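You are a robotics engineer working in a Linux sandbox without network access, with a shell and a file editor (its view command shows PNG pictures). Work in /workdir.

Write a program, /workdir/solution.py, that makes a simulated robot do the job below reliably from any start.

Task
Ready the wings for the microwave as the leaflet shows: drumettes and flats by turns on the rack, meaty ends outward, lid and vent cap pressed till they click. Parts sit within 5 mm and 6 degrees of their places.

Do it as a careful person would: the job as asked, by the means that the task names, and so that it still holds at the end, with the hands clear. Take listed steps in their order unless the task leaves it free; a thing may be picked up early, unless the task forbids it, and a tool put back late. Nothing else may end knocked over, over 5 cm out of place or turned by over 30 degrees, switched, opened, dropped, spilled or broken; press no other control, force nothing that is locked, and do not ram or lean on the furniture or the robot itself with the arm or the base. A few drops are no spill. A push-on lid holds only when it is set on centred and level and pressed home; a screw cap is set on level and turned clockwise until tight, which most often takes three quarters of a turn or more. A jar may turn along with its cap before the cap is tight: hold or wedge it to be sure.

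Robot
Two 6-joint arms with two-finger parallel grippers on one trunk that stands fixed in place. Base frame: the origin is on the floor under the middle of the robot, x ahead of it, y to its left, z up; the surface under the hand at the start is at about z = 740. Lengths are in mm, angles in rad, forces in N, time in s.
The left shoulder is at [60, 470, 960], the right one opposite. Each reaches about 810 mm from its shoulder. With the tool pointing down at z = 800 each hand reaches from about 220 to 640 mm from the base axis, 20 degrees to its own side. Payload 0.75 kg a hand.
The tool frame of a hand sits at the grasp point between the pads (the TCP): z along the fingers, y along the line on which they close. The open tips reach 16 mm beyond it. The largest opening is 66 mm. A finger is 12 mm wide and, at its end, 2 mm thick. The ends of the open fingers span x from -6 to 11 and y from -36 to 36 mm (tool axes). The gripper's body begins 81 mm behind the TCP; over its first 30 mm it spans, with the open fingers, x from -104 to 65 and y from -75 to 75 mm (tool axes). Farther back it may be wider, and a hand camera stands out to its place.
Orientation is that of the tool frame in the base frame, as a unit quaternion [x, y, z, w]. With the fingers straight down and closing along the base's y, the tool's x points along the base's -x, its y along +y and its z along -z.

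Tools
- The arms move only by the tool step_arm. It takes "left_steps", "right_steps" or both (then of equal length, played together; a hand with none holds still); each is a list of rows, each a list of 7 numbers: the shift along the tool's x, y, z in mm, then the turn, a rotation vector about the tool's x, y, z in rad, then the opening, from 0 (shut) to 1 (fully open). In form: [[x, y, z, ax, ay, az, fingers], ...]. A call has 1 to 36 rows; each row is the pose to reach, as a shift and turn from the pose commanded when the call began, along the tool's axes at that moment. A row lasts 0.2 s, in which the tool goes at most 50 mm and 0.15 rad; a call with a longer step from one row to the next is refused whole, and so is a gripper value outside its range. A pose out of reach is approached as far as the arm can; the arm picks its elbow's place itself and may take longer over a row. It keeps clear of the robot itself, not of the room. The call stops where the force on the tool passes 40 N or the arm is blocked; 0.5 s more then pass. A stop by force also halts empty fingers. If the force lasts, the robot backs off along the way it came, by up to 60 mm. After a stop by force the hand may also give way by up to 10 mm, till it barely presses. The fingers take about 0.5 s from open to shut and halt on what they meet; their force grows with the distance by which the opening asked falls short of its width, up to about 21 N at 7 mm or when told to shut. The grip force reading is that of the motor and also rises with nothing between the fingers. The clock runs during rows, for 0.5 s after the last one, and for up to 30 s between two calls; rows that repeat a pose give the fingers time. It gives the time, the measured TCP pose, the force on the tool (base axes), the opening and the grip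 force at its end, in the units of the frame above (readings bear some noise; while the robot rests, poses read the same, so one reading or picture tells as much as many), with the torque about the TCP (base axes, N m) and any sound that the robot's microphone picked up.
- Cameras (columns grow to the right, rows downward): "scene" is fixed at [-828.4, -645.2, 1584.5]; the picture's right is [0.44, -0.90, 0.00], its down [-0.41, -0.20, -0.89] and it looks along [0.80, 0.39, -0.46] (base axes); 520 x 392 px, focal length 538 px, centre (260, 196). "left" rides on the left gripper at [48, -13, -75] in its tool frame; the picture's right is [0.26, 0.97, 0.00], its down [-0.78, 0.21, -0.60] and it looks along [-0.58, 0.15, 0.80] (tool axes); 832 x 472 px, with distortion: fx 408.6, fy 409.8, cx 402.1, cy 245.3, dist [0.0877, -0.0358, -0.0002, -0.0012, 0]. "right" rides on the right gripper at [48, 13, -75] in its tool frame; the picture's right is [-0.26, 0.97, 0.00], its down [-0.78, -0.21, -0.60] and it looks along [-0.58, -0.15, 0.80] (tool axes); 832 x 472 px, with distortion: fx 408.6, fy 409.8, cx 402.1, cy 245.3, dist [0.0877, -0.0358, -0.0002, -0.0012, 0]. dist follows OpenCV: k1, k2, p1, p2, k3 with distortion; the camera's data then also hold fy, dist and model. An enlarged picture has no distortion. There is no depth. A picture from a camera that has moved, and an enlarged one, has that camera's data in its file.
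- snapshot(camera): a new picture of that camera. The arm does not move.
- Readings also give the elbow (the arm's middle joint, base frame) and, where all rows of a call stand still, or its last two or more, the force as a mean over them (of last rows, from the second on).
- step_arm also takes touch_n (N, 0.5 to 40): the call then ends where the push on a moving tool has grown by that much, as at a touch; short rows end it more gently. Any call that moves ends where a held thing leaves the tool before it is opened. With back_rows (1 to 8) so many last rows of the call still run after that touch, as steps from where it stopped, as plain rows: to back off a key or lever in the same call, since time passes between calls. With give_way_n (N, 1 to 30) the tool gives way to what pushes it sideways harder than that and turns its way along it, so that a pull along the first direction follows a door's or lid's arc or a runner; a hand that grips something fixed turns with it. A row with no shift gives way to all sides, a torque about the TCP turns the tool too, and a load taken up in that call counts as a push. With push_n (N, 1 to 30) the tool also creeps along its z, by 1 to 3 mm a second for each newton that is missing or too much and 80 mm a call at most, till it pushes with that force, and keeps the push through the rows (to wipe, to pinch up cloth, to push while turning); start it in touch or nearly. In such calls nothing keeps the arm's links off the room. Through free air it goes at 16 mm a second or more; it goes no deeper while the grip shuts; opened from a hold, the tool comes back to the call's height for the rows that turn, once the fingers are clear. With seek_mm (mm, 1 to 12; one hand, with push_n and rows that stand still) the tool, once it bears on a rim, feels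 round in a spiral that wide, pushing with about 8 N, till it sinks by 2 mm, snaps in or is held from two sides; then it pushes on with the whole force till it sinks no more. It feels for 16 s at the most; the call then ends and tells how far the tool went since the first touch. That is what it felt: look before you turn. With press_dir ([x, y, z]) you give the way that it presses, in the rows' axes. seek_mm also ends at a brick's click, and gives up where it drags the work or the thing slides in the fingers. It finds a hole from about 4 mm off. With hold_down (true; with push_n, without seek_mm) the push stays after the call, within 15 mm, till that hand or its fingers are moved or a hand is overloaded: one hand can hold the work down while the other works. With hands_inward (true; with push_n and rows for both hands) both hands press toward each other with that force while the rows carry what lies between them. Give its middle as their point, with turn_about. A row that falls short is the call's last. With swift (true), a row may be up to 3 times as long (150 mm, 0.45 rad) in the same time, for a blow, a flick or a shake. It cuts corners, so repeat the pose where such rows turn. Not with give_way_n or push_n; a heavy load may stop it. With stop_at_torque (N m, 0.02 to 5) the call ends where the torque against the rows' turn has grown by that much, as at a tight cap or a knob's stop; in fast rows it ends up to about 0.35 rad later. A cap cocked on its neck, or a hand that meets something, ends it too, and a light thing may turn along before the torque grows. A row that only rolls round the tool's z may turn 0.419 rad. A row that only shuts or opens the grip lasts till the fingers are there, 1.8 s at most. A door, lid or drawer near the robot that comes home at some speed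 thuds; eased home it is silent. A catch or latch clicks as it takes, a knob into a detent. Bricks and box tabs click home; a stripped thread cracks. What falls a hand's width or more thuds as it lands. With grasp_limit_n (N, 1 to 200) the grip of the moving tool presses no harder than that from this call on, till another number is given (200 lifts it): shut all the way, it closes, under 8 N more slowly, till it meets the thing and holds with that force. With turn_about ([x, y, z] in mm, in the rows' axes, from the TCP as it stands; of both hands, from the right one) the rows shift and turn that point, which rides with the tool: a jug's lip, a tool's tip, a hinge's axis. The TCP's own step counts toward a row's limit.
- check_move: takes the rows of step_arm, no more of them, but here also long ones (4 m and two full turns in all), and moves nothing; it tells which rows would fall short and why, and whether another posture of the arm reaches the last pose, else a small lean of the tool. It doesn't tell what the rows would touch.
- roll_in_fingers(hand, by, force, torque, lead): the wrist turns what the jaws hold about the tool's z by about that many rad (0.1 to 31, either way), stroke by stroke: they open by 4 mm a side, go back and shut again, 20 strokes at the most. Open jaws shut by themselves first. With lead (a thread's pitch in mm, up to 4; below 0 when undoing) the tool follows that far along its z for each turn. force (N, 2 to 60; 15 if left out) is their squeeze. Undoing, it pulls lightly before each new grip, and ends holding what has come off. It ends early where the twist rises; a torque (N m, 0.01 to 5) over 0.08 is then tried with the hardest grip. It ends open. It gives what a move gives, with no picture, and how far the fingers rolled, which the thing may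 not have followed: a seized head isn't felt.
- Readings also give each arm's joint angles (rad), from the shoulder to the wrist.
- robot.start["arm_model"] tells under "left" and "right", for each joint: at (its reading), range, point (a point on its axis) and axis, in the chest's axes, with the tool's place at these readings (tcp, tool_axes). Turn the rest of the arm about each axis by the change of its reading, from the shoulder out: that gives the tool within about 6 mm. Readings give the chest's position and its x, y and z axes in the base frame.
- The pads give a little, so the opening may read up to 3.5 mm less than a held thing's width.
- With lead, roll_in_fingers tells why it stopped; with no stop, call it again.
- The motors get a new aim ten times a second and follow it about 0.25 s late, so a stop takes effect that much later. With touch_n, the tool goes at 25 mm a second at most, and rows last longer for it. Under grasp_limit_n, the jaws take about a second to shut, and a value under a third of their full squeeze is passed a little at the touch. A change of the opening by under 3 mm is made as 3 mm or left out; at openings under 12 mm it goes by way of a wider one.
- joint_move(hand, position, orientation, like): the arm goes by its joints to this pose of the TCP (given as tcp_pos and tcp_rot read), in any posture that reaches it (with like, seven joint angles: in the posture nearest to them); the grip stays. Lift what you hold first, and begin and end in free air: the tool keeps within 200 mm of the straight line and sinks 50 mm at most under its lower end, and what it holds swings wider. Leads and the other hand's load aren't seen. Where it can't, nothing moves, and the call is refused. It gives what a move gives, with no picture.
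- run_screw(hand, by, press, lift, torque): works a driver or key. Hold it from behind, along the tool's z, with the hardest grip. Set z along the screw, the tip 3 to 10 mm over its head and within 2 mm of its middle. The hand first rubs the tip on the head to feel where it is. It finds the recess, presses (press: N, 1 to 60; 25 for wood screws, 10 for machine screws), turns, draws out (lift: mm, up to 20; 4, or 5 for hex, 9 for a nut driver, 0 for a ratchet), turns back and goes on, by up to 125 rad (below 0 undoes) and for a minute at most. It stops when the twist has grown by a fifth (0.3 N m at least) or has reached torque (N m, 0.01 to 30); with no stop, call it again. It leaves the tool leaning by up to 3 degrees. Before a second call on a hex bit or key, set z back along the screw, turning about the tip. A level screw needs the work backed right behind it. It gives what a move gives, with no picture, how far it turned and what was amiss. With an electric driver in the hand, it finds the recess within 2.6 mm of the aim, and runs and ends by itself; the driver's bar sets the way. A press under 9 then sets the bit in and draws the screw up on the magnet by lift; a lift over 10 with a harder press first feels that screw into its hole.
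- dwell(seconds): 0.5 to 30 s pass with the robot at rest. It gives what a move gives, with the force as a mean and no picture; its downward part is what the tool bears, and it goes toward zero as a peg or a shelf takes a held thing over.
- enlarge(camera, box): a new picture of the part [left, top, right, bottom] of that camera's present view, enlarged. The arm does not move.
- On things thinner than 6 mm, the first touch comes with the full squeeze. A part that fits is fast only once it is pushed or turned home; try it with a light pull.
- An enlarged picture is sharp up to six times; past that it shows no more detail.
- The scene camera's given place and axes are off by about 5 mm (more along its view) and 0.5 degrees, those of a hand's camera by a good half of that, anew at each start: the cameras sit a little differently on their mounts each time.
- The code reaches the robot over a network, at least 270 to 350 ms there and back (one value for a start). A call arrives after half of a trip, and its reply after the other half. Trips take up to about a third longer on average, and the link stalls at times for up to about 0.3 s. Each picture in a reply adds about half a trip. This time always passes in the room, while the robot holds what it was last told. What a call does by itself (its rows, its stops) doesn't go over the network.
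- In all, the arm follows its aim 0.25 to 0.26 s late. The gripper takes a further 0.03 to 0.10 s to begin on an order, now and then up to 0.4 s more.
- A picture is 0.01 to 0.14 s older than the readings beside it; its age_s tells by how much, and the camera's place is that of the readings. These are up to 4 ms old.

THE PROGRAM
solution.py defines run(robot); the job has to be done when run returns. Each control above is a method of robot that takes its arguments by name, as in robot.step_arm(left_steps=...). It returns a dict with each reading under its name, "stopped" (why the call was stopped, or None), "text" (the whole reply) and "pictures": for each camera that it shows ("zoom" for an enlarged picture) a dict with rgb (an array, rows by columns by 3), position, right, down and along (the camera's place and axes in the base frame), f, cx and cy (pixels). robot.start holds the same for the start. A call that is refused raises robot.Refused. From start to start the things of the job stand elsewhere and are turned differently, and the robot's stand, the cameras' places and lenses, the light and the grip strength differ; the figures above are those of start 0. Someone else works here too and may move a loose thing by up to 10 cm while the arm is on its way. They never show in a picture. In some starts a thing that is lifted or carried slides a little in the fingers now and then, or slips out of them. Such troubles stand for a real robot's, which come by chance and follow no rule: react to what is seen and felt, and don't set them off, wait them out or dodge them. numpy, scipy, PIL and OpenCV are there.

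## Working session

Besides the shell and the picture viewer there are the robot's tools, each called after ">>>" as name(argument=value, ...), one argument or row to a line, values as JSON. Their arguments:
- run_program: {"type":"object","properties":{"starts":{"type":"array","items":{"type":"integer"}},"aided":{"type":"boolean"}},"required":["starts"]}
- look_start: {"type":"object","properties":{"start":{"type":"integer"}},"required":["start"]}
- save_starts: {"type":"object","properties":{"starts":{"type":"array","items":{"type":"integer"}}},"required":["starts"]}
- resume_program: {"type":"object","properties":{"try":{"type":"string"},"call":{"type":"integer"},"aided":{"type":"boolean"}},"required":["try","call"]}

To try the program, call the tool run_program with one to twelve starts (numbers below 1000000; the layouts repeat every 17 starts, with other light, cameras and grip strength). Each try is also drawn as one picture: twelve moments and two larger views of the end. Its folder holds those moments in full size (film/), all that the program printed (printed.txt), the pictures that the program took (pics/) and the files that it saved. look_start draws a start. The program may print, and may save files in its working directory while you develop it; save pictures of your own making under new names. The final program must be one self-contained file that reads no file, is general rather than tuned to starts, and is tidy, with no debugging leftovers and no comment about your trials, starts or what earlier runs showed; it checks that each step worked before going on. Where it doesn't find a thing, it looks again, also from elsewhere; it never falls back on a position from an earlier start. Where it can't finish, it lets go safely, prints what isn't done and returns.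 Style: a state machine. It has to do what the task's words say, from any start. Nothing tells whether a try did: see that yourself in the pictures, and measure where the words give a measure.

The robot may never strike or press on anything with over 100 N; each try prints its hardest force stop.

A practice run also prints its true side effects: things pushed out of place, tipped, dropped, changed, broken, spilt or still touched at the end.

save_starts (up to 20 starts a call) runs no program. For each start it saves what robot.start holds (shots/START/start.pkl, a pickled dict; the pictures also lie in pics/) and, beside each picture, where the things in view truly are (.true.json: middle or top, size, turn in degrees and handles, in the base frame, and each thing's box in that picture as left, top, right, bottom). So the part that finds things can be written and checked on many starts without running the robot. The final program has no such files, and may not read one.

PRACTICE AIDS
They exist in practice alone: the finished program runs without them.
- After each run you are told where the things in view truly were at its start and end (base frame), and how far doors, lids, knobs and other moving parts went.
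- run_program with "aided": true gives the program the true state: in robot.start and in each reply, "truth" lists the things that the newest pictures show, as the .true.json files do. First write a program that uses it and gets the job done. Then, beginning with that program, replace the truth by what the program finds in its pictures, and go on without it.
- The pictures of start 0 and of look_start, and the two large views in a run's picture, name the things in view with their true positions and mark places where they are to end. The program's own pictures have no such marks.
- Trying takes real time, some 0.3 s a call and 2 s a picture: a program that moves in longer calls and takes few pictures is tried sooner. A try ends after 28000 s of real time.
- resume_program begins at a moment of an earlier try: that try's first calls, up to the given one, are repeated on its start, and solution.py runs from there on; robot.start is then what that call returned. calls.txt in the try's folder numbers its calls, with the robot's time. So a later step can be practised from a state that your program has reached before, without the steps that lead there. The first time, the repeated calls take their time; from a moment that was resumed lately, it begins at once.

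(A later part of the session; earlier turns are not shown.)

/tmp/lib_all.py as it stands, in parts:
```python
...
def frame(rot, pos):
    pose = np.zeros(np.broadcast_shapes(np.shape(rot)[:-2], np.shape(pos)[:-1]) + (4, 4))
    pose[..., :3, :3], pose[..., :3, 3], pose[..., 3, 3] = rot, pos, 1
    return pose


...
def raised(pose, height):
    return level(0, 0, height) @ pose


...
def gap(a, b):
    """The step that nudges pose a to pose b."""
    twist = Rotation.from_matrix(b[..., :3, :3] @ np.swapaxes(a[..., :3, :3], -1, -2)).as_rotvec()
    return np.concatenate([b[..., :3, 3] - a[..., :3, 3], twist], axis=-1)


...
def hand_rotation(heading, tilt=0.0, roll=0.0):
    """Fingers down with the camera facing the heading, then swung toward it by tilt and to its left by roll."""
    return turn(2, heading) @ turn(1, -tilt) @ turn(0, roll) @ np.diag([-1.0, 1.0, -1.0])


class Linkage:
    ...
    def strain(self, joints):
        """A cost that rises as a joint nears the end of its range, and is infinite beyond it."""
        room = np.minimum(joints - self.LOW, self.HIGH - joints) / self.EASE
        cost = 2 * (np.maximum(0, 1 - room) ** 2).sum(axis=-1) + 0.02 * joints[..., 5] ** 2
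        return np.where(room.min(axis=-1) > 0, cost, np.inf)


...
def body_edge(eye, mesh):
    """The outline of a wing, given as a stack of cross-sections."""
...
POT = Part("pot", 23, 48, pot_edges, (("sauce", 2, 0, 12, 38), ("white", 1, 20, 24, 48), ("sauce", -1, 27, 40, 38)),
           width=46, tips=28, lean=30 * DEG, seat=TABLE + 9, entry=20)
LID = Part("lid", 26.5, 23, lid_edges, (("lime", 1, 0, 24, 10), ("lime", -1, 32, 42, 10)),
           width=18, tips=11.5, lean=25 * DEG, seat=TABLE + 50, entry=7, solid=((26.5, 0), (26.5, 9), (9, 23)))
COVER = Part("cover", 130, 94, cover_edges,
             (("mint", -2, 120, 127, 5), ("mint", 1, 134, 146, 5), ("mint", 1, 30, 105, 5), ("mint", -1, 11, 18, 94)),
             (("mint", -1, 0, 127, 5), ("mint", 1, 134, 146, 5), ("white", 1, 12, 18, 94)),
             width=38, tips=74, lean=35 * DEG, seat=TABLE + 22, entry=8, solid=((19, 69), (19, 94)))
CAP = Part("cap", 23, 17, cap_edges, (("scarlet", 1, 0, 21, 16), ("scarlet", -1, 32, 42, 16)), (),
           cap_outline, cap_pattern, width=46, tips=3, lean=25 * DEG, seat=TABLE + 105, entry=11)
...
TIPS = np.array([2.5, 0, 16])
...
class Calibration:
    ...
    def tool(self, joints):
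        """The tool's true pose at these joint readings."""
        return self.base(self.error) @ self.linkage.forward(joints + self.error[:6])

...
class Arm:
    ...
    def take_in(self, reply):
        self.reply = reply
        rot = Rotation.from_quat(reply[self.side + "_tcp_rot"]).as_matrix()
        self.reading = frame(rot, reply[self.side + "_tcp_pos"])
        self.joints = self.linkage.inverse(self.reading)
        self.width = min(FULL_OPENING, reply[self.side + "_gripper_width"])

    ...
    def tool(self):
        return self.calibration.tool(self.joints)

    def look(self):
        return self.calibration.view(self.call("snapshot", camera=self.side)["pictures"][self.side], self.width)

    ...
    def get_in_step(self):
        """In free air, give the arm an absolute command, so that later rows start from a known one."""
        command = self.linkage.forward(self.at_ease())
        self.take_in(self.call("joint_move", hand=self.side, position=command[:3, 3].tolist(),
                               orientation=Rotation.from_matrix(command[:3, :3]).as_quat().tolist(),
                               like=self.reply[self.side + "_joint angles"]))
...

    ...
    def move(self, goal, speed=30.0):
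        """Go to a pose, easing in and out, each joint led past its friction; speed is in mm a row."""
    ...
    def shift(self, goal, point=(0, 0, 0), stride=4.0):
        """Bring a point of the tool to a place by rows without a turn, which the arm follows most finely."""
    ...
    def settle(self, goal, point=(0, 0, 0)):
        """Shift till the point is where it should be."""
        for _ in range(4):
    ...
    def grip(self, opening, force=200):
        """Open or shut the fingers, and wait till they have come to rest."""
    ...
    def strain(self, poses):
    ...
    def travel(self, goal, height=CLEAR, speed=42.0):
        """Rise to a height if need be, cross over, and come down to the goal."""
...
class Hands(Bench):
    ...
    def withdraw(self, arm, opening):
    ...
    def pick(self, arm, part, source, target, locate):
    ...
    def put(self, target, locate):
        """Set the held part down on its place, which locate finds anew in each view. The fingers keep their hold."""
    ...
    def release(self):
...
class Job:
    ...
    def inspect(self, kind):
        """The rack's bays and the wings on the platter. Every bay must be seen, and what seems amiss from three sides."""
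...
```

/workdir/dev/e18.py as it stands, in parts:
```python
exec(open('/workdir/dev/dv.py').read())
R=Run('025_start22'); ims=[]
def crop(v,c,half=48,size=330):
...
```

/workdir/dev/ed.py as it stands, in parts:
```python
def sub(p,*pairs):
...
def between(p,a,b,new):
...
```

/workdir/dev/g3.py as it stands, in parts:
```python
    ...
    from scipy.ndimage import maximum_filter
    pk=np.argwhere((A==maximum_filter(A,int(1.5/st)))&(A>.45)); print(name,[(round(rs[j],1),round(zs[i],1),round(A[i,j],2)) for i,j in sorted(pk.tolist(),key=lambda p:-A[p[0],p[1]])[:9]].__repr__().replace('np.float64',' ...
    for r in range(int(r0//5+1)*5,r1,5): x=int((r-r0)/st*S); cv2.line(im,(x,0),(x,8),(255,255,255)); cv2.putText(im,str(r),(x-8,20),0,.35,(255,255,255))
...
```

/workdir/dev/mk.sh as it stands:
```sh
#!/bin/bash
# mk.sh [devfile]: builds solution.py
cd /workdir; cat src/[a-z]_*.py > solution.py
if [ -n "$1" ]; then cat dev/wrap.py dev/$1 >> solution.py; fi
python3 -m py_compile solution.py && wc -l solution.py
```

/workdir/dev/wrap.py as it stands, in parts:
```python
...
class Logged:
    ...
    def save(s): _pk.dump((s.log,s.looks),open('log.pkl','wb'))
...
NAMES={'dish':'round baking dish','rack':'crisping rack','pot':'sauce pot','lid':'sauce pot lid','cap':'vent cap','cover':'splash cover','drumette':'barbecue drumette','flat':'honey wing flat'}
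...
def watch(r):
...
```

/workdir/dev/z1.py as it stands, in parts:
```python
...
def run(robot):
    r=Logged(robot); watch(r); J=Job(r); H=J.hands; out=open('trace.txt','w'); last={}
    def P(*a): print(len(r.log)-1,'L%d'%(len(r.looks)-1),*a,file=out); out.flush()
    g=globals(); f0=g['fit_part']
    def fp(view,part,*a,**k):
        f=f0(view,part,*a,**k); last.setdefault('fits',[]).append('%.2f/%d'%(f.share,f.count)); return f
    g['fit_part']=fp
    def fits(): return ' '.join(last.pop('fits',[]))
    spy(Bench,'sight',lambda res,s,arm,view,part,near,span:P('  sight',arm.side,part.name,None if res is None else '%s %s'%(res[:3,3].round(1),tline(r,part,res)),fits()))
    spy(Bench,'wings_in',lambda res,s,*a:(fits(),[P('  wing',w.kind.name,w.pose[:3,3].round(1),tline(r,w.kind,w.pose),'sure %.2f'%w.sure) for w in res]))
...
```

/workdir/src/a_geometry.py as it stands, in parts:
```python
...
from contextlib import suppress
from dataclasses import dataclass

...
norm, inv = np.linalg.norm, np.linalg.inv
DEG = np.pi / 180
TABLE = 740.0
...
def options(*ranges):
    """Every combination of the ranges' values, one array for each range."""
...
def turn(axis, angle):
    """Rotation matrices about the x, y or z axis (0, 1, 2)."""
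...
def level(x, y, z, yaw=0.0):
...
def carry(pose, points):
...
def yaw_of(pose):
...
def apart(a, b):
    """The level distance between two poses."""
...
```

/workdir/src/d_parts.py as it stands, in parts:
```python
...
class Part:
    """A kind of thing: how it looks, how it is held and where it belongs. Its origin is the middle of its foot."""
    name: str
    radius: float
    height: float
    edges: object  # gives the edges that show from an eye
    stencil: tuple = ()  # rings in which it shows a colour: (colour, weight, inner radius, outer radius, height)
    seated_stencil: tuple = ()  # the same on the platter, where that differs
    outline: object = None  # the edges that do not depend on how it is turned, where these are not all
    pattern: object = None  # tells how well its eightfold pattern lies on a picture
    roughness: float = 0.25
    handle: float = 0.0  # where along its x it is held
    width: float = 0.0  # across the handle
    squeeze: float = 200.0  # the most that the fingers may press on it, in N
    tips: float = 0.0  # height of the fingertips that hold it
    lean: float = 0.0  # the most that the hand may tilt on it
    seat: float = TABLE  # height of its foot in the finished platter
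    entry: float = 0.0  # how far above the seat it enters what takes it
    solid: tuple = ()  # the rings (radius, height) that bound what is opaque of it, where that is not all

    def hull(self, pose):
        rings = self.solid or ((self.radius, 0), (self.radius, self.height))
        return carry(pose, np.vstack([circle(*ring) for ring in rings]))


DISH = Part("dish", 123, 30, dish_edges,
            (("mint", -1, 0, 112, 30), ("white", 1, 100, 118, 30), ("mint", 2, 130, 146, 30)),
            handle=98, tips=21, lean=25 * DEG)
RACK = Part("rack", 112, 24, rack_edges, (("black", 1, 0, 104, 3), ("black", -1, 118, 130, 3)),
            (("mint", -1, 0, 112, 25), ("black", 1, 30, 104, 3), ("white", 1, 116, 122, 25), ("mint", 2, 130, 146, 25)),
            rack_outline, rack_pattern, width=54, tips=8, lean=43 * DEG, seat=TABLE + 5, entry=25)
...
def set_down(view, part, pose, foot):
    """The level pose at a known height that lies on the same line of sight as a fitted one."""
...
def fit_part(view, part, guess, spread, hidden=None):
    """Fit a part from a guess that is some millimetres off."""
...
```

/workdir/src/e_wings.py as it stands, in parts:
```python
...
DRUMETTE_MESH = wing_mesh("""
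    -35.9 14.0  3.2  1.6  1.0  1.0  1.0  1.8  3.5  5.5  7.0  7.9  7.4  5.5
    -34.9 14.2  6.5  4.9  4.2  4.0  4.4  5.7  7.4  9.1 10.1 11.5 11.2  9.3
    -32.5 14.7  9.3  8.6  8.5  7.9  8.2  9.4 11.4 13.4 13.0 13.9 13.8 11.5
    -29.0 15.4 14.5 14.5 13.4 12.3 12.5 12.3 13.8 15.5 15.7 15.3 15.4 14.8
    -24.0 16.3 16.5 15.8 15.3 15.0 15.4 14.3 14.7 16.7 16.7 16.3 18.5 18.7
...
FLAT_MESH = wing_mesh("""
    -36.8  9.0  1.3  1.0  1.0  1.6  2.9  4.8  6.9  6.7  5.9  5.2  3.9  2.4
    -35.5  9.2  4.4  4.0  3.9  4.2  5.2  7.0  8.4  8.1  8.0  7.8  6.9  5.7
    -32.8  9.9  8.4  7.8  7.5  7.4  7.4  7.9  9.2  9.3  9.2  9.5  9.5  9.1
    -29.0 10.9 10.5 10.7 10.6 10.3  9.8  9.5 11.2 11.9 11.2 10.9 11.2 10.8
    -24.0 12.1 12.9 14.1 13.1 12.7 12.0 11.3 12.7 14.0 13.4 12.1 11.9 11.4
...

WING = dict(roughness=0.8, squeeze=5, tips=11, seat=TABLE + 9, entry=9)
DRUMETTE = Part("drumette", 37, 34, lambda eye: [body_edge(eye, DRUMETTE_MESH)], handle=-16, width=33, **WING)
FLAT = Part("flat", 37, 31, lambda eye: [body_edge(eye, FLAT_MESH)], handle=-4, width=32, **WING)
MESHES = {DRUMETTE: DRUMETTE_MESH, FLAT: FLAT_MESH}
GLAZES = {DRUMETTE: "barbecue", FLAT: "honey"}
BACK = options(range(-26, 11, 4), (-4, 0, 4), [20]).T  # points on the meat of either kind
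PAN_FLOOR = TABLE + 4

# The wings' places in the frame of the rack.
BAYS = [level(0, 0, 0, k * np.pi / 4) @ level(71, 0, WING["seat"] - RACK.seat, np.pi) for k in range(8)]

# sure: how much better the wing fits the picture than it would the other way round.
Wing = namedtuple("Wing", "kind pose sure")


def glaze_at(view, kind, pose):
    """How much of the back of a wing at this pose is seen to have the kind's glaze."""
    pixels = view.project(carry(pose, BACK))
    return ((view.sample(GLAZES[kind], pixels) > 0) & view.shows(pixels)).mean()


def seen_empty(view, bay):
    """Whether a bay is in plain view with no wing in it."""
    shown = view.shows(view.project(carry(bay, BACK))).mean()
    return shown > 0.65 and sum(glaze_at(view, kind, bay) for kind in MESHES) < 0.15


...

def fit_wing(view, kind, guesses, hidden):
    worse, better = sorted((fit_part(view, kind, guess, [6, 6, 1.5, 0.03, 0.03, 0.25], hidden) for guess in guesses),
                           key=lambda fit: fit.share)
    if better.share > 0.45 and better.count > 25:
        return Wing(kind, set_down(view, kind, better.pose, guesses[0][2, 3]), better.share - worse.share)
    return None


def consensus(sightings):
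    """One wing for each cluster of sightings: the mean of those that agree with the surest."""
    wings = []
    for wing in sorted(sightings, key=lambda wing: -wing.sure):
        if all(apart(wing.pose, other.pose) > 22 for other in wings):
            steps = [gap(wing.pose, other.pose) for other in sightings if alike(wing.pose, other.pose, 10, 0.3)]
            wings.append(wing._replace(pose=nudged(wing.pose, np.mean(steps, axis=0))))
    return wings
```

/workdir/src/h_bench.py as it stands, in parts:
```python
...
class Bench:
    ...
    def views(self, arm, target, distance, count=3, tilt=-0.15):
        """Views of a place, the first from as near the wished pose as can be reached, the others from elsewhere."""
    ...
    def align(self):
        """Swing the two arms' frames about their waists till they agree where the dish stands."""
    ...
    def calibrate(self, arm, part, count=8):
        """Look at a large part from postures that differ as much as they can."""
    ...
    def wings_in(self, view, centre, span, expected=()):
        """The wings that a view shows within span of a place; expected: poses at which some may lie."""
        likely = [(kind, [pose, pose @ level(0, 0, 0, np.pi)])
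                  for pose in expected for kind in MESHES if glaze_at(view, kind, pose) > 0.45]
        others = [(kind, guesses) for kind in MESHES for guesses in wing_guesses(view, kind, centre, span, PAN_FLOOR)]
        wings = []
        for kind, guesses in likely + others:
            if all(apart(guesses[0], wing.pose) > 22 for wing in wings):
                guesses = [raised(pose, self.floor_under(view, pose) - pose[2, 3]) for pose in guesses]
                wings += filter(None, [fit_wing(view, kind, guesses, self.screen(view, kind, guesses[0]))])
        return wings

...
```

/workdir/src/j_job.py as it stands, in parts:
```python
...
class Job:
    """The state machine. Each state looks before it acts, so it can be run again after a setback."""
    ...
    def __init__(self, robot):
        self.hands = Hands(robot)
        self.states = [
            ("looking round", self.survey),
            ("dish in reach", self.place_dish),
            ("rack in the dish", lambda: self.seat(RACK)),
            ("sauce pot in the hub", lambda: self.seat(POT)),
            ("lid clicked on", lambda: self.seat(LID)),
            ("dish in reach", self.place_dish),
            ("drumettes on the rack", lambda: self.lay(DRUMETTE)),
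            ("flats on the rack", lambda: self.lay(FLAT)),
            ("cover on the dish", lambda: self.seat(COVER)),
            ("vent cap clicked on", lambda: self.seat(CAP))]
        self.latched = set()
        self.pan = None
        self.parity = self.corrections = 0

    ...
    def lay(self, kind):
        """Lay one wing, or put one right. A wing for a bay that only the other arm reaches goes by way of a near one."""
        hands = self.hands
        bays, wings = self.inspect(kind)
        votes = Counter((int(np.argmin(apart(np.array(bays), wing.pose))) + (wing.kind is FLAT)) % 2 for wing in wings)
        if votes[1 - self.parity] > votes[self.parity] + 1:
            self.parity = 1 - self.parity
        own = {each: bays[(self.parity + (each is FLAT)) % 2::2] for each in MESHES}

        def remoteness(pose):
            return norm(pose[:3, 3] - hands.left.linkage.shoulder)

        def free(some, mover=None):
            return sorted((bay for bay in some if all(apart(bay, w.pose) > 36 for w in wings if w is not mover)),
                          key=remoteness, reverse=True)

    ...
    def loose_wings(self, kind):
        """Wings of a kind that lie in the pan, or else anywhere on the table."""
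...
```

```bash
cd /workdir; cat > /tmp/p.py <<'E'
exec(open('/workdir/dev/ed.py').read())
sub('src/a_geometry.py','from dataclasses import dataclass','from dataclasses import dataclass, replace')
sub('src/d_parts.py','''    solid: tuple = ()''','''    roll: float = 0.0  # how far it has rolled over about its x
    solid: tuple = ()''')
between('src/e_wings.py','WING = dict(','# The wings\' places','''WING = dict(roughness=0.8, squeeze=5, tips=11, seat=TABLE + 9, entry=9)
DRUMETTE = Part("drumette", 37, 34, lambda eye: [body_edge(eye, DRUMETTE_MESH)], handle=-16, width=33, **WING)
FLAT = Part("flat", 37, 31, lambda eye: [body_edge(eye, FLAT_MESH)], handle=-4, width=32, **WING)
GLAZES = {DRUMETTE: "barbecue", FLAT: "honey"}
MESHES = {DRUMETTE: DRUMETTE_MESH, FLAT: FLAT_MESH}
BACK = options(range(-26, 11, 4), (-4, 0, 4), [20]).T  # points on the meat of either kind
PAN_FLOOR = TABLE + 4


def rolled(kind, roll):
    """A wing that has rolled off its flat underside, as a part of its own."""
    mesh = MESHES[kind] @ turn(0, roll).T
    held = mesh[np.argmin(abs(mesh[:, 0, 0] - kind.handle))]
    mesh -= [0, (held[:, 1].min() + held[:, 1].max()) / 2, mesh[..., 2].min()]
    part = replace(kind, edges=lambda eye: [body_edge(eye, mesh)], roll=roll)
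    MESHES[part] = mesh
    return part


LIES = {kind: [kind] + [rolled(kind, roll * DEG) for roll in (90, -90, 180)] for kind in GLAZES}

''')
sub('src/e_wings.py','''# sure: how much better the wing fits the picture than it would the other way round.
Wing = namedtuple("Wing", "kind pose sure")''','''# sure: how much better the wing fits the picture than it would the other way round.
Wing = namedtuple("Wing", "kind lie pose share sure")''')
sub('src/e_wings.py','for kind in MESHES) < 0.15','for kind in GLAZES) < 0.15')
between('src/e_wings.py','def fit_wing(','def consensus','''def fit_wing(view, kind, guesses, hidden):
    """The wing that fits at one of two guesses. It is taken to be upright unless another lie fits clearly better."""
    wings = []
    for lie in LIES[kind]:
        rocking = 0.1 if lie.roll else 0.03
        worse, better = sorted((fit_part(view, lie, guess, [6, 6, 1.5, rocking, rocking, 0.25], hidden)
                                for guess in guesses), key=lambda fit: fit.share)
        if better.share > 0.45 and better.count > 25:
            pose = set_down(view, lie, better.pose, guesses[0][2, 3])
            wings.append(Wing(kind, lie, pose, better.share - 0.1 * bool(lie.roll), better.share - worse.share))
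            if wings[-1].share > 0.8:
                break
    return max(wings, key=lambda wing: wing.share, default=None)


''')
sub('src/h_bench.py','for pose in expected for kind in MESHES','for pose in expected for kind in GLAZES')
sub('src/h_bench.py','for kind in MESHES for guesses','for kind in GLAZES for guesses')
sub('src/j_job.py','for each in MESHES}','for each in GLAZES}')
E
python3 /tmp/p.py; cat dev/ed.py
cat > dev/z4.py <<'E'
def run(robot):
    r=Logged(robot); watch(r); J=Job(r); H=J.hands; out=open('trace.txt','w'); arm=H.left
    def P(*a): print(len(r.log)-1,'L%d'%(len(r.looks)-1),*a,file=out); out.flush()
    def tw(near):
        t=min((t for t in r.seen if 'drumette' in t['name'] or 'flat' in t['name']),key=lambda t:norm(np.array(t['centre'][:2])-near[:2])); return t
    try:
        H.calibrate(H.left,RACK); H.calibrate(H.right,DISH); H.align()
        spot=level(330,90,TABLE,0)
        for kind in (DRUMETTE,FLAT):
            w=min(J.loose_wings(kind),key=lambda w:apart(w.pose,spot)); lie=w.lie; pose=w.pose
            for side,path in ((1,0),(-1,0),(-1,0),(1,0),(1,1),(1,1),(-1,1),(-1,1)):
                def locate(view):
                    s=[x for x in H.wings_in(view,pose[:3,3],30,[pose]) if x.kind is kind]
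                    P('  hover',[(x.lie.roll/DEG,round(x.share,2)) for x in s]); return s[0].pose if s else pose
                H.pick(arm,lie,pose,spot,locate); H.put(spot,lambda v:spot)
                place=arm.tool@H.hold.pose; H.hold=None; arm.grip(66)
                tip=TIPS.copy(); tip[1]=-side*33*np.sign(arm.tool[:3,1]@place[:3,1])
                for y,z in (((-20,21),(-10,25),(0,27.5),(10,29),(22,30)),((-20,19),(-10,22),(0,24),(10,25),(22,26)))[path]:
                    g=carry(spot,[kind.handle,side*y,z]); arm.shift(g,tip,3); arm.look(); t=tw(spot[:3,3])
                    P('   ',y,z,(carry(arm.tool,tip)-g).round(1),t['centre'],t['yaw'],t['tilt'],arm.reply['left_contact_force'])
                H.withdraw(arm,66); ws=[]
                for view in H.views(arm,spot[:3,3]+[0,0,15],220,4):
                    s=[x for x in H.wings_in(view,spot[:3,3],70) if x.kind is kind]; ws+=s; t=tw(spot[:3,3])
                    P('  view',[(x.lie.roll/DEG,round(x.share,2),x.pose[:2,3].round(),np.degrees(yaw_of(x.pose)).round()) for x in s])
                P(kind.name,side,path,t['centre'],t['yaw'],t['tilt'])
                w=max(ws,key=lambda x:x.share); lie,pose=w.lie,w.pose
            H.pick(arm,lie,pose,spot,locate); H.put(level(270,0,TABLE,0),lambda v:level(270,0,TABLE,0)); H.release()
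    except Exception: _tb.print_exc()
    finally: r.save()
E
dev/mk.sh z4.py
```

```text
def sub(p,*pairs):
    p='/workdir/'+p; s=open(p).read()
    for a,b in zip(pairs[::2],pairs[1::2]):
        assert s.count(a)==1,(p,a,s.count(a))
        s=s.replace(a,b)
    open(p,'w').write(s)
def between(p,a,b,new):
    p='/workdir/'+p; s=open(p).read(); i=s.index(a); j=s.index(b,i) if b else len(s)
    open(p,'w').write(s[:i]+new+s[j:])
1693 solution.py
```

>>> look_start(
  start=33,
)

```text
clock: 0.0
left_tcp_pos: [412.6, 318.1, 1064.8]
left_tcp_rot: [0.001, 1.0, 0.004, -0.01]
left_contact_force: [-0.5, 0.0, 0.6]
left_ft_torque: [0.02, 0.0, -0.05]
left_gripper_width: 65.9
left_gripper_force: 0.1
left_joint angles: [0.407, 0.096, 0.0, 1.436, 0.0, 1.63, 0.405]
left_elbow: [141.0, 435.0, 1252.9]
right_tcp_pos: [347.1, -56.2, 993.9]
right_tcp_rot: [-0.003, 1.0, -0.01, -0.007]
right_contact_force: [-0.2, -0.2, -0.7]
right_ft_torque: [0.03, -0.03, 0.0]
right_gripper_width: 65.9
right_gripper_force: 0.1
right_joint angles: [0.963, 0.555, 0.0, 0.983, 0.002, 1.628, 0.956]
right_elbow: [179.2, -299.1, 1183.9]
chest position: [-0.1, -0.0, 959.7]
chest axes: [[1.0, 0.0, 0.0], [0.0, 1.0, 0.0], [0.0, 0.0, 1.0]]
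head pan, tilt: [-0.058, 0.827]
pictures: runs/026_start33/pics/000_scene.png, runs/026_start33/pics/000_right.png, runs/026_start33/pics/000_left.png
```

View /workdir/runs/025_start33/film.png

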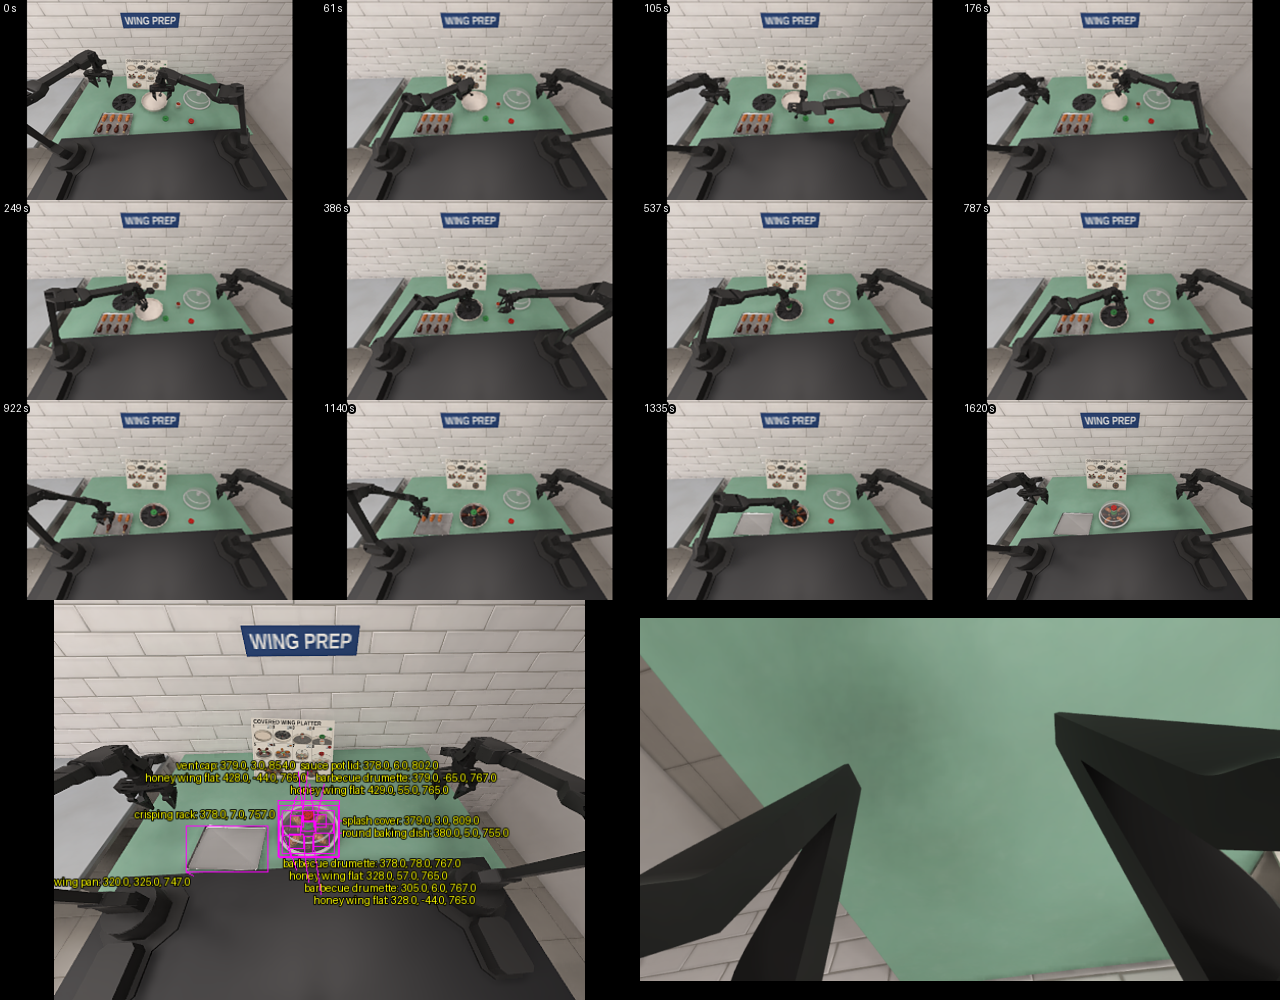

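>>> run_program(
  starts=[33],
  aided=true,
)

```text
start 33: the program ran to its end; ended at 2120 s after 1001 calls; force stops 0; side effects: none; picture: runs/027_start33/film.png
truly, at the start (base frame, mm): round baking dish middle [540.0, -3.0, 755.0], turned -85.0 degrees; crisping rack middle [558.0, 290.0, 752.0], turned -90.0 degrees; barbecue drumette middle [281.0, 424.0, 762.0], turned 0.0 degrees; honey wing flat middle [369.0, 353.0, 760.0], turned -7.0 degrees; barbecue drumette middle [266.0, 233.0, 762.0], turned 174.0 degrees; honey wing flat middle [364.0, 290.0, 760.0], turned -2.0 degrees; barbecue drumette middle [275.0, 361.0, 762.0], turned 179.0 degrees; honey wing flat middle [374.0, 417.0, 760.0], turned -9.0 degrees; barbecue drumette middle [272.0, 296.0, 762.0], turned 1.0 degrees; honey wing flat middle [360.0, 225.0, 760.0], turned 172.0 degrees; sauce pot middle [465.0, -217.0, 764.0], turned 105.0 degrees; splash cover middle [550.0, -419.0, 787.0], turned -100.0 degrees; sauce pot lid middle [344.0, -90.0, 751.0], turned 134.0 degrees; vent cap middle [304.0, -299.0, 748.0], turned 19.0 degrees; wing pan middle [320.0, 325.0, 747.0], turned -94.0 degrees
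truly, at the end (base frame, mm): round baking dish middle [540.0, -3.0, 755.0], turned -85.0 degrees; crisping rack middle [558.0, 290.0, 752.0], turned -90.0 degrees; barbecue drumette middle [281.0, 424.0, 762.0], turned 0.0 degrees; honey wing flat middle [369.0, 353.0, 760.0], turned -7.0 degrees; barbecue drumette middle [261.0, -4.0, 758.0], turned -5.0 degrees; honey wing flat middle [364.0, 290.0, 760.0], turned -2.0 degrees; barbecue drumette middle [275.0, 361.0, 762.0], turned 179.0 degrees; barbecue drumette middle [272.0, 296.0, 762.0], turned 1.0 degrees; honey wing flat middle [285.0, -30.0, 771.0], turned -29.0 degrees; sauce pot middle [465.0, -217.0, 764.0], turned 105.0 degrees; splash cover middle [550.0, -419.0, 787.0], turned -100.0 degrees; sauce pot lid middle [344.0, -90.0, 751.0], turned 134.0 degrees; vent cap middle [304.0, -299.0, 748.0], turned 19.0 degrees; wing pan middle [320.0, 325.0, 747.0], turned -94.0 degrees
```

```bash
cd /workdir; cat runs/027_start33/trace.txt | sed 's/np.float64//g; s/array//g' | cut -c1-150
```

```text
102 L28   hover [(0.0, 0.64)]
125 L33     -20 21 [ 1.2 -2.8 -0.9] [327.0, 83.0, 758.0] 1.0 0 [4.4, -7.6, -4.1]
127 L34     -10 25 [ 0.  -0.2  0.2] [328.0, 89.0, 758.0] -5.0 1 [5.0, -8.4, -3.9]
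129 L35     0 27.5 [-0.9  0.1  0.4] [328.0, 95.0, 758.0] -12.0 0 [4.3, -7.1, -3.6]
131 L36     10 29 [ 0.2 -1.4  0.4] [329.0, 101.0, 758.0] -18.0 0 [4.2, -6.9, -3.0]
133 L37     22 30 [ 0.5 -0.7  0.5] [330.0, 110.0, 758.0] -23.0 0 [4.1, -6.6, -2.9]
140 L38   view [(0.0, 0.57, ([331., 115.]), (-23.0))]
143 L39   view [(0.0, 0.67, ([331., 115.]), (-24.0))]
146 L40   view [(0.0, 0.58, ([332., 115.]), (-24.0))]
150 L41   view [(0.0, 0.68, ([331., 114.]), (-23.0))]
150 L41 drumette 1 0 [330.0, 110.0, 758.0] -24.0 0
154 L42   hover [(0.0, 0.7)]
182 L47     -20 21 [ 0.1  0.7 -0.5] [329.0, 85.0, 758.0] 0.0 0 [-3.5, 7.5, 1.9]
184 L48     -10 25 [-0.5  1.   1.8] [329.0, 84.0, 758.0] 1.0 0 [-3.9, 6.9, 2.5]
186 L49     0 27.5 [0.6 1.  0.1] [330.0, 76.0, 758.0] 4.0 0 [-4.5, 8.8, 2.2]
188 L50     10 29 [-0.2  0.8  0.1] [329.0, 69.0, 758.0] 9.0 0 [-3.6, 8.3, 1.9]
190 L51     22 30 [ 0.6 -0.3  0.2] [329.0, 59.0, 758.0] 15.0 0 [-4.5, 8.9, 2.5]
197 L52   view [(0.0, 0.64, ([332.,  64.]), (15.0))]
200 L53   view [(0.0, 0.61, ([332.,  64.]), (16.0))]
203 L54   view [(0.0, 0.64, ([332.,  64.]), (15.0))]
207 L55   view [(0.0, 0.7, ([332.,  63.]), (16.0))]
207 L55 drumette -1 0 [329.0, 59.0, 758.0] 16.0 0
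211 L56   hover [(0.0, 0.78)]
233 L61     -20 21 [-0.9  0.7  1.3] [329.0, 86.0, 758.0] 0.0 0 [-4.5, 7.8, 1.9]
235 L62     -10 25 [ 0.3 -0.2 -0.7] [330.0, 81.0, 758.0] 6.0 0 [-3.7, 7.8, 2.2]
237 L63     0 27.5 [0.3 0.4 0.4] [330.0, 77.0, 758.0] 10.0 0 [-5.2, 8.6, 2.2]
239 L64     10 29 [-0.3  0.1  0.3] [329.0, 71.0, 758.0] 14.0 0 [-4.2, 9.6, 3.7]
241 L65     22 30 [ 0.6 -0.2 -0.8] [329.0, 60.0, 758.0] 20.0 0 [-1.3, 4.5, 2.9]
248 L66   view [(0.0, 0.59, ([331.,  65.]), (19.0))]
251 L67   view [(0.0, 0.63, ([331.,  65.]), (20.0))]
254 L68   view [(0.0, 0.68, ([332.,  65.]), (19.0))]
258 L69   view [(0.0, 0.65, ([332.,  64.]), (20.0))]
258 L69 drumette -1 0 [329.0, 60.0, 758.0] 20.0 0
262 L70   hover [(0.0, 0.64)]
287 L75     -20 21 [ 0.7 -1.  -0.2] [329.0, 85.0, 758.0] 0.0 0 [4.7, -7.6, -4.8]
289 L76     -10 25 [ 0.3 -2.2  0.5] [330.0, 88.0, 758.0] -2.0 1 [4.5, -7.3, -4.0]
291 L77     0 27.5 [ 0.2 -0.3  0.8] [331.0, 95.0, 758.0] -10.0 0 [3.7, -7.9, -4.1]
293 L78     10 29 [ 0.4 -0.2 -0.6] [332.0, 103.0, 758.0] -18.0 0 [4.3, -7.8, -3.7]
295 L79     22 30 [-0.4 -0.6  0.6] [332.0, 110.0, 758.0] -24.0 0 [5.0, -6.3, -3.3]
302 L80   view [(0.0, 0.59, ([333., 115.]), (-24.0))]
305 L81   view [(0.0, 0.71, ([333., 114.]), (-25.0))]
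308 L82   view [(0.0, 0.56, ([334., 115.]), (-25.0))]
312 L83   view [(0.0, 0.75, ([333., 114.]), (-25.0))]
312 L83 drumette 1 0 [332.0, 110.0, 758.0] -25.0 0
316 L84   hover [(0.0, 0.6)]
338 L89     -20 19 [ 0.7 -0.3 -1.5] [329.0, 85.0, 758.0] 1.0 0 [4.9, -7.3, -3.6]
340 L90     -10 22 [-0.2 -0.8 -0.1] [329.0, 89.0, 758.0] -4.0 0 [4.7, -8.5, -3.6]
342 L91     0 24 [ 0.9 -1.6  0.4] [331.0, 96.0, 758.0] -11.0 0 [4.4, -7.5, -4.2]
344 L92     10 25 [-0.1 -1.   0.5] [333.0, 104.0, 758.0] -19.0 0 [4.7, -7.0, -4.0]
346 L93     22 26 [-0.2  0.4 -1. ] [335.0, 114.0, 758.0] -30.0 0 [3.4, -6.3, -4.5]
353 L94   view [(0.0, 0.51, ([336., 119.]), (-30.0))]
356 L95   view [(0.0, 0.71, ([336., 119.]), (-31.0))]
359 L96   view [(0.0, 0.57, ([337., 119.]), (-30.0))]
363 L97   view [(0.0, 0.76, ([336., 118.]), (-30.0))]
363 L97 drumette 1 1 [335.0, 114.0, 758.0] -30.0 0
367 L98   hover [(0.0, 0.67), (0.0, 0.64)]
391 L103     -20 19 [ 0.2 -1.  -1.6] [330.0, 85.0, 758.0] -1.0 0 [4.7, -8.1, -4.7]
393 L104     -10 22 [-0.  -1.3  0.4] [330.0, 89.0, 758.0] -5.0 1 [4.7, -7.2, -3.9]
395 L105     0 24 [ 1.4 -1.8  1. ] [332.0, 95.0, 758.0] -11.0 0 [3.7, -7.9, -4.0]
397 L106     10 25 [ 0.3 -0.1  0.2] [333.0, 104.0, 758.0] -21.0 0 [4.7, -7.0, -3.0]
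399 L107     22 26 [-1.1  0.1  0.2] [334.0, 113.0, 758.0] -30.0 0 [4.1, -6.3, -4.1]
406 L108   view [(0.0, 0.6, ([335., 118.]), (-29.0))]
409 L109   view [(0.0, 0.69, ([335., 118.]), (-30.0))]
412 L110   view [(0.0, 0.56, ([336., 118.]), (-30.0))]
416 L111   view [(0.0, 0.79, ([336., 117.]), (-30.0))]
416 L111 drumette 1 1 [334.0, 113.0, 758.0] -30.0 0
420 L112   hover [(0.0, 0.64)]
438 L117     -20 19 [-0.1 -0.3  0. ] [330.0, 85.0, 758.0] -1.0 0 [-3.6, 7.4, 3.1]
440 L118     -10 22 [ 0.2  1.2 -0.1] [330.0, 82.0, 758.0] 3.0 0 [-4.3, 6.6, 0.9]
442 L119     0 24 [0.4 0.8 0.3] [331.0, 74.0, 758.0] 12.0 0 [-3.4, 6.4, 1.6]
444 L120     10 25 [ 1.6 -0.2  0.3] [332.0, 66.0, 758.0] 16.0 0 [-5.3, 8.7, 3.4]
446 L121     22 26 [ 0.9 -0.7 -0.2] [331.0, 56.0, 758.0] 21.0 0 [-4.0, 8.8, 2.9]
453 L122   view [(0.0, 0.72, ([334.,  61.]), (21.0))]
456 L123   view [(0.0, 0.57, ([334.,  60.]), (21.0))]
459 L124   view [(0.0, 0.71, ([334.,  60.]), (21.0))]
463 L125   view [(0.0, 0.61, ([334.,  60.]), (22.0))]
463 L125 drumette -1 1 [331.0, 55.0, 758.0] 21.0 0
467 L126   hover [(0.0, 0.73)]
489 L131     -20 19 [ 1.   0.1 -0. ] [329.0, 85.0, 758.0] 0.0 0 [-4.6, 7.5, 2.4]
491 L132     -10 22 [-0.3  0.2  0.3] [329.0, 81.0, 758.0] 4.0 0 [-4.3, 7.4, 2.1]
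493 L133     0 24 [-0.3  1.4  0.6] [330.0, 75.0, 758.0] 11.0 0 [-4.5, 8.0, 2.5]
495 L134     10 25 [ 0.1 -0.7  0.4] [330.0, 66.0, 758.0] 16.0 0 [-5.6, 8.5, 2.5]
497 L135     22 26 [0.3 0.9 0.2] [330.0, 57.0, 758.0] 20.0 0 [-4.1, 8.3, 2.9]
504 L136   view [(0.0, 0.58, ([332.,  62.]), (20.0))]
507 L137   view [(0.0, 0.64, ([333.,  61.]), (20.0))]
510 L138   view [(0.0, 0.64, ([333.,  62.]), (19.0))]
514 L139   view [(0.0, 0.65, ([333.,  61.]), (20.0))]
514 L139 drumette -1 1 [330.0, 57.0, 758.0] 20.0 0
518 L140   hover [(0.0, 0.68)]
547 L146   hover [(0.0, 0.75)]
573 L151     -20 21 [-0.1 -1.4  0.4] [326.0, 84.0, 756.0] 0.0 0 [5.2, -7.5, -3.4]
575 L152     -10 25 [ 0.8 -2.8  0. ] [326.0, 84.0, 756.0] 0.0 0 [4.3, -6.8, -4.1]
577 L153     0 27.5 [ 0.1 -0.5 -0. ] [326.0, 90.0, 756.0] -1.0 0 [4.5, -7.1, -3.3]
579 L154     10 29 [ 0.6 -1.5  0.8] [327.0, 94.0, 756.0] -2.0 1 [4.6, -6.2, -3.8]
581 L155     22 30 [-0.5  1.3 -0.7] [327.0, 96.0, 756.0] -2.0 0 [5.1, -7.0, -3.9]
588 L156   view [(0.0, 0.68, ([328., 101.]), (-2.0))]
591 L157   view [(0.0, 0.77, ([329., 101.]), (-2.0))]
594 L158   view [(0.0, 0.57, ([329., 102.]), (-2.0))]
598 L159   view [(0.0, 0.77, ([329., 101.]), (-2.0))]
598 L159 flat 1 0 [327.0, 96.0, 756.0] -2.0 0
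602 L160   hover [(0.0, 0.81)]
623 L165     -20 21 [-0.9 -1.2  0.6] [330.0, 85.0, 756.0] 0.0 0 [-4.6, 5.8, 1.5]
625 L166     -10 25 [ 1.  -0.1  1.2] [330.0, 84.0, 756.0] 0.0 0 [-3.7, 7.9, 2.0]
627 L167     0 27.5 [0.5 1.3 0.7] [329.0, 78.0, 756.0] -1.0 0 [-3.6, 7.6, 2.1]
629 L168     10 29 [ 0.4 -0.3  0.7] [329.0, 72.0, 756.0] -1.0 0 [-3.9, 8.7, 2.3]
631 L169     22 30 [ 0.3 -1.1  1. ] [329.0, 72.0, 756.0] -1.0 0 [-5.2, 8.4, 2.1]
638 L170   view [(0.0, 0.77, ([331.,  77.]), (-1.0))]
641 L171   view [(0.0, 0.78, ([331.,  77.]), (-0.0))]
644 L172   view [(0.0, 0.72, ([332.,  77.]), (-0.0))]
648 L173   view [(0.0, 0.74, ([331.,  77.]), (-1.0))]
648 L173 flat -1 0 [329.0, 72.0, 756.0] -1.0 0
652 L174   hover [(0.0, 0.86)]
676 L179     -20 21 [ 0.1  0.8 -0.7] [329.0, 85.0, 756.0] 0.0 0 [-3.8, 7.1, 2.1]
678 L180     -10 25 [0.4 0.8 0.6] [329.0, 83.0, 756.0] 1.0 0 [-5.3, 7.4, 2.2]
680 L181     0 27.5 [0.7 0.6 0.3] [329.0, 77.0, 756.0] 1.0 0 [-4.2, 8.0, 1.7]
682 L182     10 29 [0.1 0.1 0.5] [328.0, 71.0, 756.0] 1.0 2 [-4.7, 9.1, 1.3]
684 L183     22 30 [-0.2 -0.4  0. ] [329.0, 65.0, 756.0] 2.0 0 [-4.6, 8.4, 2.3]
691 L184   view [(0.0, 0.73, ([331.,  71.]), (2.0))]
694 L185   view [(0.0, 0.73, ([331.,  70.]), (2.0))]
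697 L186   view [(0.0, 0.63, ([332.,  71.]), (1.0))]
701 L187   view [(0.0, 0.68, ([331.,  70.]), (1.0))]
701 L187 flat -1 0 [329.0, 65.0, 756.0] 2.0 0
705 L188   hover [(0.0, 0.76)]
727 L193     -20 21 [-0.1 -0.5 -0.4] [329.0, 86.0, 756.0] 0.0 0 [4.9, -8.5, -3.9]
729 L194     -10 25 [ 1.5 -0.3 -0.1] [329.0, 86.0, 756.0] 0.0 0 [5.1, -7.6, -4.9]
731 L195     0 27.5 [ 0.8 -0.3  0.4] [329.0, 90.0, 756.0] -2.0 0 [5.0, -8.1, -3.9]
733 L196     10 29 [-0.3 -0.7  0.6] [329.0, 95.0, 756.0] -4.0 0 [4.1, -7.3, -3.1]
735 L197     22 30 [ 0.5  1.  -0.3] [329.0, 96.0, 756.0] -4.0 0 [5.1, -6.9, -5.1]
742 L198   view [(0.0, 0.7, ([331., 102.]), (-4.0))]
745 L199   view [(0.0, 0.82, ([331., 101.]), (-4.0))]
748 L200   view [(0.0, 0.64, ([332., 102.]), (-4.0))]
752 L201   view [(0.0, 0.71, ([331., 101.]), (-4.0))]
752 L201 flat 1 0 [329.0, 96.0, 756.0] -4.0 0
756 L202   hover [(0.0, 0.85)]
782 L207     -20 19 [-0.8  0.7 -0.6] [328.0, 85.0, 756.0] 0.0 0 [5.2, -8.0, -4.8]
784 L208     -10 22 [-1.2  0.9 -0.6] [329.0, 89.0, 756.0] 0.0 0 [5.8, -7.8, -3.5]
786 L209     0 24 [-1.1 -0.9 -0.1] [330.0, 96.0, 756.0] 0.0 0 [5.0, -6.9, -5.2]
788 L210     10 25 [ 0.4 -0.3  1.2] [332.0, 104.0, 756.0] 0.0 0 [4.7, -7.3, -3.1]
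790 L211     22 26 [-0.5 -1.6  1.4] [331.0, 112.0, 756.0] -1.0 0 [3.5, -6.3, -2.2]
797 L212   view [(0.0, 0.77, ([332., 118.]), (-1.0))]
800 L213   view [(0.0, 0.73, ([332., 117.]), (-2.0))]
803 L214   view [(0.0, 0.68, ([333., 118.]), (-2.0))]
807 L215   view [(0.0, 0.72, ([333., 117.]), (-2.0))]
807 L215 flat 1 1 [331.0, 113.0, 756.0] -2.0 0
811 L216   hover [(0.0, 0.89)]
839 L221     -20 19 [-1.   1.  -1.1] [329.0, 85.0, 756.0] 1.0 0 [5.2, -8.0, -3.4]
841 L222     -10 22 [ 0.1  0.2 -0.5] [329.0, 88.0, 756.0] 1.0 0 [5.3, -7.3, -4.2]
843 L223     0 24 [-1.  -0.9  0.7] [330.0, 95.0, 756.0] 1.0 0 [4.2, -7.7, -3.9]
845 L224     10 25 [-0.  -2.2  1.1] [331.0, 102.0, 756.0] 1.0 0 [4.4, -6.5, -3.2]
847 L225     22 26 [-0.5 -0.7  1.7] [331.0, 112.0, 756.0] -2.0 0 [4.6, -7.5, -2.5]
854 L226   view [(0.0, 0.82, ([332., 118.]), (-2.0))]
857 L227   view [(0.0, 0.81, ([332., 117.]), (-3.0))]
860 L228   view [(0.0, 0.67, ([333., 118.]), (-2.0))]
864 L229   view [(0.0, 0.76, ([333., 117.]), (-3.0))]
864 L229 flat 1 1 [331.0, 113.0, 756.0] -3.0 0
868 L230   hover [(0.0, 0.89)]
890 L235     -20 19 [ 0.2 -0.   1. ] [329.0, 85.0, 756.0] 0.0 0 [-4.3, 6.7, 1.8]
892 L236     -10 22 [ 0.1  1.2 -0.7] [330.0, 81.0, 756.0] 2.0 0 [-4.1, 6.4, 1.7]
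894 L237     0 24 [-0.2 -0.  -0.6] [330.0, 71.0, 756.0] 4.0 0 [-4.9, 7.7, 2.0]
896 L238     10 25 [0.8 0.7 0. ] [331.0, 62.0, 756.0] 8.0 0 [-4.5, 8.9, 2.5]
898 L239     22 26 [0.5 0.2 0.4] [330.0, 52.0, 756.0] 8.0 0 [-5.4, 9.2, 3.4]
905 L240   view [(0.0, 0.62, ([332.,  58.]), (9.0))]
908 L241   view [(0.0, 0.8, ([333.,  57.]), (8.0))]
911 L242   view [(0.0, 0.68, ([334.,  58.]), (8.0))]
915 L243   view [(0.0, 0.76, ([333.,  57.]), (8.0))]
915 L243 flat -1 1 [330.0, 52.0, 756.0] 8.0 0
919 L244   hover [(0.0, 0.78)]
943 L249     -20 19 [-0.7 -0.9  0.4] [328.0, 85.0, 756.0] 0.0 0 [-4.7, 7.2, 1.9]
945 L250     -10 22 [ 0.2  0.5 -0. ] [329.0, 81.0, 756.0] 2.0 0 [-4.9, 8.2, 2.1]
947 L251     0 24 [-0.1  0.7  0.2] [329.0, 72.0, 756.0] 4.0 0 [-4.0, 7.0, 1.9]
949 L252     10 25 [ 1.7 -1.   0.8] [329.0, 63.0, 756.0] 7.0 0 [-4.9, 9.1, 4.1]
951 L253     22 26 [2.3 1.  0.4] [330.0, 54.0, 756.0] 7.0 0 [-5.4, 10.1, 4.6]
958 L254   view [(0.0, 0.68, ([332.,  59.]), (7.0))]
961 L255   view [(0.0, 0.74, ([332.,  59.]), (7.0))]
964 L256   view [(0.0, 0.68, ([333.,  59.]), (6.0))]
968 L257   view [(0.0, 0.79, ([332.,  58.]), (6.0))]
968 L257 flat -1 1 [330.0, 53.0, 756.0] 6.0 0
972 L258   hover [(0.0, 0.82)]
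```

```bash
cd /workdir; cat >> dev/wrap.py <<'E'
def restore(robot,run,call):
    """a Job as it was in an earlier aided run"""
    log,looks=_pk.load(open('/workdir/runs/'+run+'/log.pkl','rb')); now=robot.start
    r=Logged(robot); r.start=log[0][2]; r.log[0]=log[0]; watch(r); J=Job(r); H=J.hands
    cur=r.dwell(seconds=.5)
    for a in H.arms:
        l=[x for x in looks if x['side']==a.side and x['call']<=call][-1]; c=a.calibration
        c.error,c.doubt,c.swing=l['error'],l['doubt'],l['swing']; c.sightings=[None]*9; a.take_in(cur); a.command=a.reading; a.get_in_step()
    H.learn=lambda arm,view,part,fit,foot,u:fit.pose
    T={}
    for n,k,x in log[:call]: T.update({t['name']:t for t in x.get('truth') or []})
    for p in (DISH,RACK,POT,LID,COVER,CAP):
        t=T[NAMES[p.name]]; H.places[p]=level(*t['centre'][:2],t['foot_top_z'][0],np.radians(t['yaw']))
        if p is not DISH and apart(H.places[p],H.places[DISH])<20: H.platter.append(p); H.places[p][2,3]=p.seat
    return r,J,H
E
cat > dev/z5.py <<'E'
def run(robot):
    r,J,H=restore(robot,'025_start22',409); out=open('trace.txt','w'); arm=H.right
    def P(*a): print(len(r.log)-1,'L%d'%(len(r.looks)-1),*a,file=out); out.flush()
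    def tw(near):
        t=min((t for t in r.seen if 'drumette' in t['name'] or 'flat' in t['name']),key=lambda t:norm(np.array(t['centre'][:2])-near[:2])); return t
    def show(s): return [(round(x.lie.roll/DEG),round(float(x.share),2),*np.r_[x.pose[:2,3],np.degrees(yaw_of(x.pose))].round().tolist()) for x in s]
    S={}
    def locate(view):
        s=[x for x in H.wings_in(view,S['w'].pose[:3,3],30,[S['w'].pose]) if x.kind is S['w'].kind]
        P('  hover',show(s)); return s[0].pose if s else S['w'].pose
    def survey(kind,n=3):
        ws=[]
        for view in H.views(arm,spot[:3,3]+[0,0,15],220,n):
            s=[x for x in H.wings_in(view,spot[:3,3],70) if x.kind is kind]; ws+=s; t=tw(spot[:3,3]); P('  view',show(s))
        P('NOW',kind.name,t['centre'],t['yaw'],t['tilt']); S['w']=max(ws,key=lambda x:x.share); return t['tilt']
    def flick(path):
        w=S['w']; side=np.sign(w.lie.roll)
        H.pick(arm,w.lie,w.pose,spot,locate); H.put(spot,lambda v:spot)
        place=arm.tool@H.hold.pose; H.hold=None; arm.grip(66)
        tip=TIPS.copy(); tip[1]=-side*33*np.sign(arm.tool[:3,1]@place[:3,1])
        for y,z in path:
            g=carry(spot,[w.kind.handle,side*y,z]); arm.shift(g,tip,3); arm.look(); t=tw(spot[:3,3])
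            P('   ',y,z,(carry(arm.tool,tip)-g).round(1),t['centre'],t['yaw'],t['tilt'])
        H.withdraw(arm,66); return survey(w.kind)
    def twist(side,a,b):
        w=S['w']; H.pick(arm,w.lie,w.pose,spot,locate); H.put(spot,lambda v:spot); H.release()
        axis=spot@level(w.kind.handle,0,16)
        ts=[[axis@frame(turn(0,-side*x*DEG)@hand_rotation(h),np.zeros(3))@level(0,0,4)@level(*-TIPS) for x in (-a,b)] for h in (0,np.pi)]
        t0,t1=min(ts,key=lambda t:arm.strain(np.array(t)).sum()); P('strain',arm.strain(np.array([t0,t1])))
        arm.travel(raised(t0,60)); arm.grip(48); arm.move(t0@level(0,0,-30),15); arm.shift(t0[:3,3]); arm.settle(t0[:3,3]); arm.grip(0,5); arm.look(); t=tw(spot[:3,3]); P('gripped',arm.width,t['centre'],t['tilt'],gap(t0,arm.tool)[3:]/DEG)
        arm.shift(t0[:3,3]+[0,0,25]); arm.move(raised(t1,25)); arm.shift(t1[:3,3]+[0,0,6]); arm.settle(t1[:3,3]+[0,0,6]); arm.look(); t=tw(spot[:3,3]); P('turned',arm.width,t['centre'],t['tilt'],gap(t1,arm.tool)[3:]/DEG)
        arm.grip(arm.width+11); arm.look(); t=tw(spot[:3,3]); P('opened',t['centre'],t['tilt']); arm.shift(carry(arm.tool,[0,0,-35])); arm.grip(66); return survey(w.kind)
    try:
        spot=level(375,-275,TABLE,0.55)
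        bays,wings=J.inspect(DRUMETTE); P(show(wings)); S['w']=wings[0]
        A=((-20,21),(-10,25),(0,27.5),(10,29),(22,30)); B=((-20,19),(-10,22),(0,24),(10,25),(22,26))
        for side,a,b in ((1,25,40),(-1,25,40),(0,0,0)):
            if S['w'].lie.roll and flick(A)>20 and flick(B)>20: twist(np.sign(S['w'].lie.roll),25,45)
            if side: twist(side,a,b)
    except Exception: _tb.print_exc()
    finally: r.save()
E
dev/mk.sh z5.py; sed -n 408,413p runs/025_start22/calls.txt | cut -c1-150
```

```text
1720 solution.py
408 853.9 s step_arm
409 855.5 s step_arm
410 856.5 s joint_move
411 858.1 s step_arm
412 858.4 s snapshot
413 860.4 s joint_move
```

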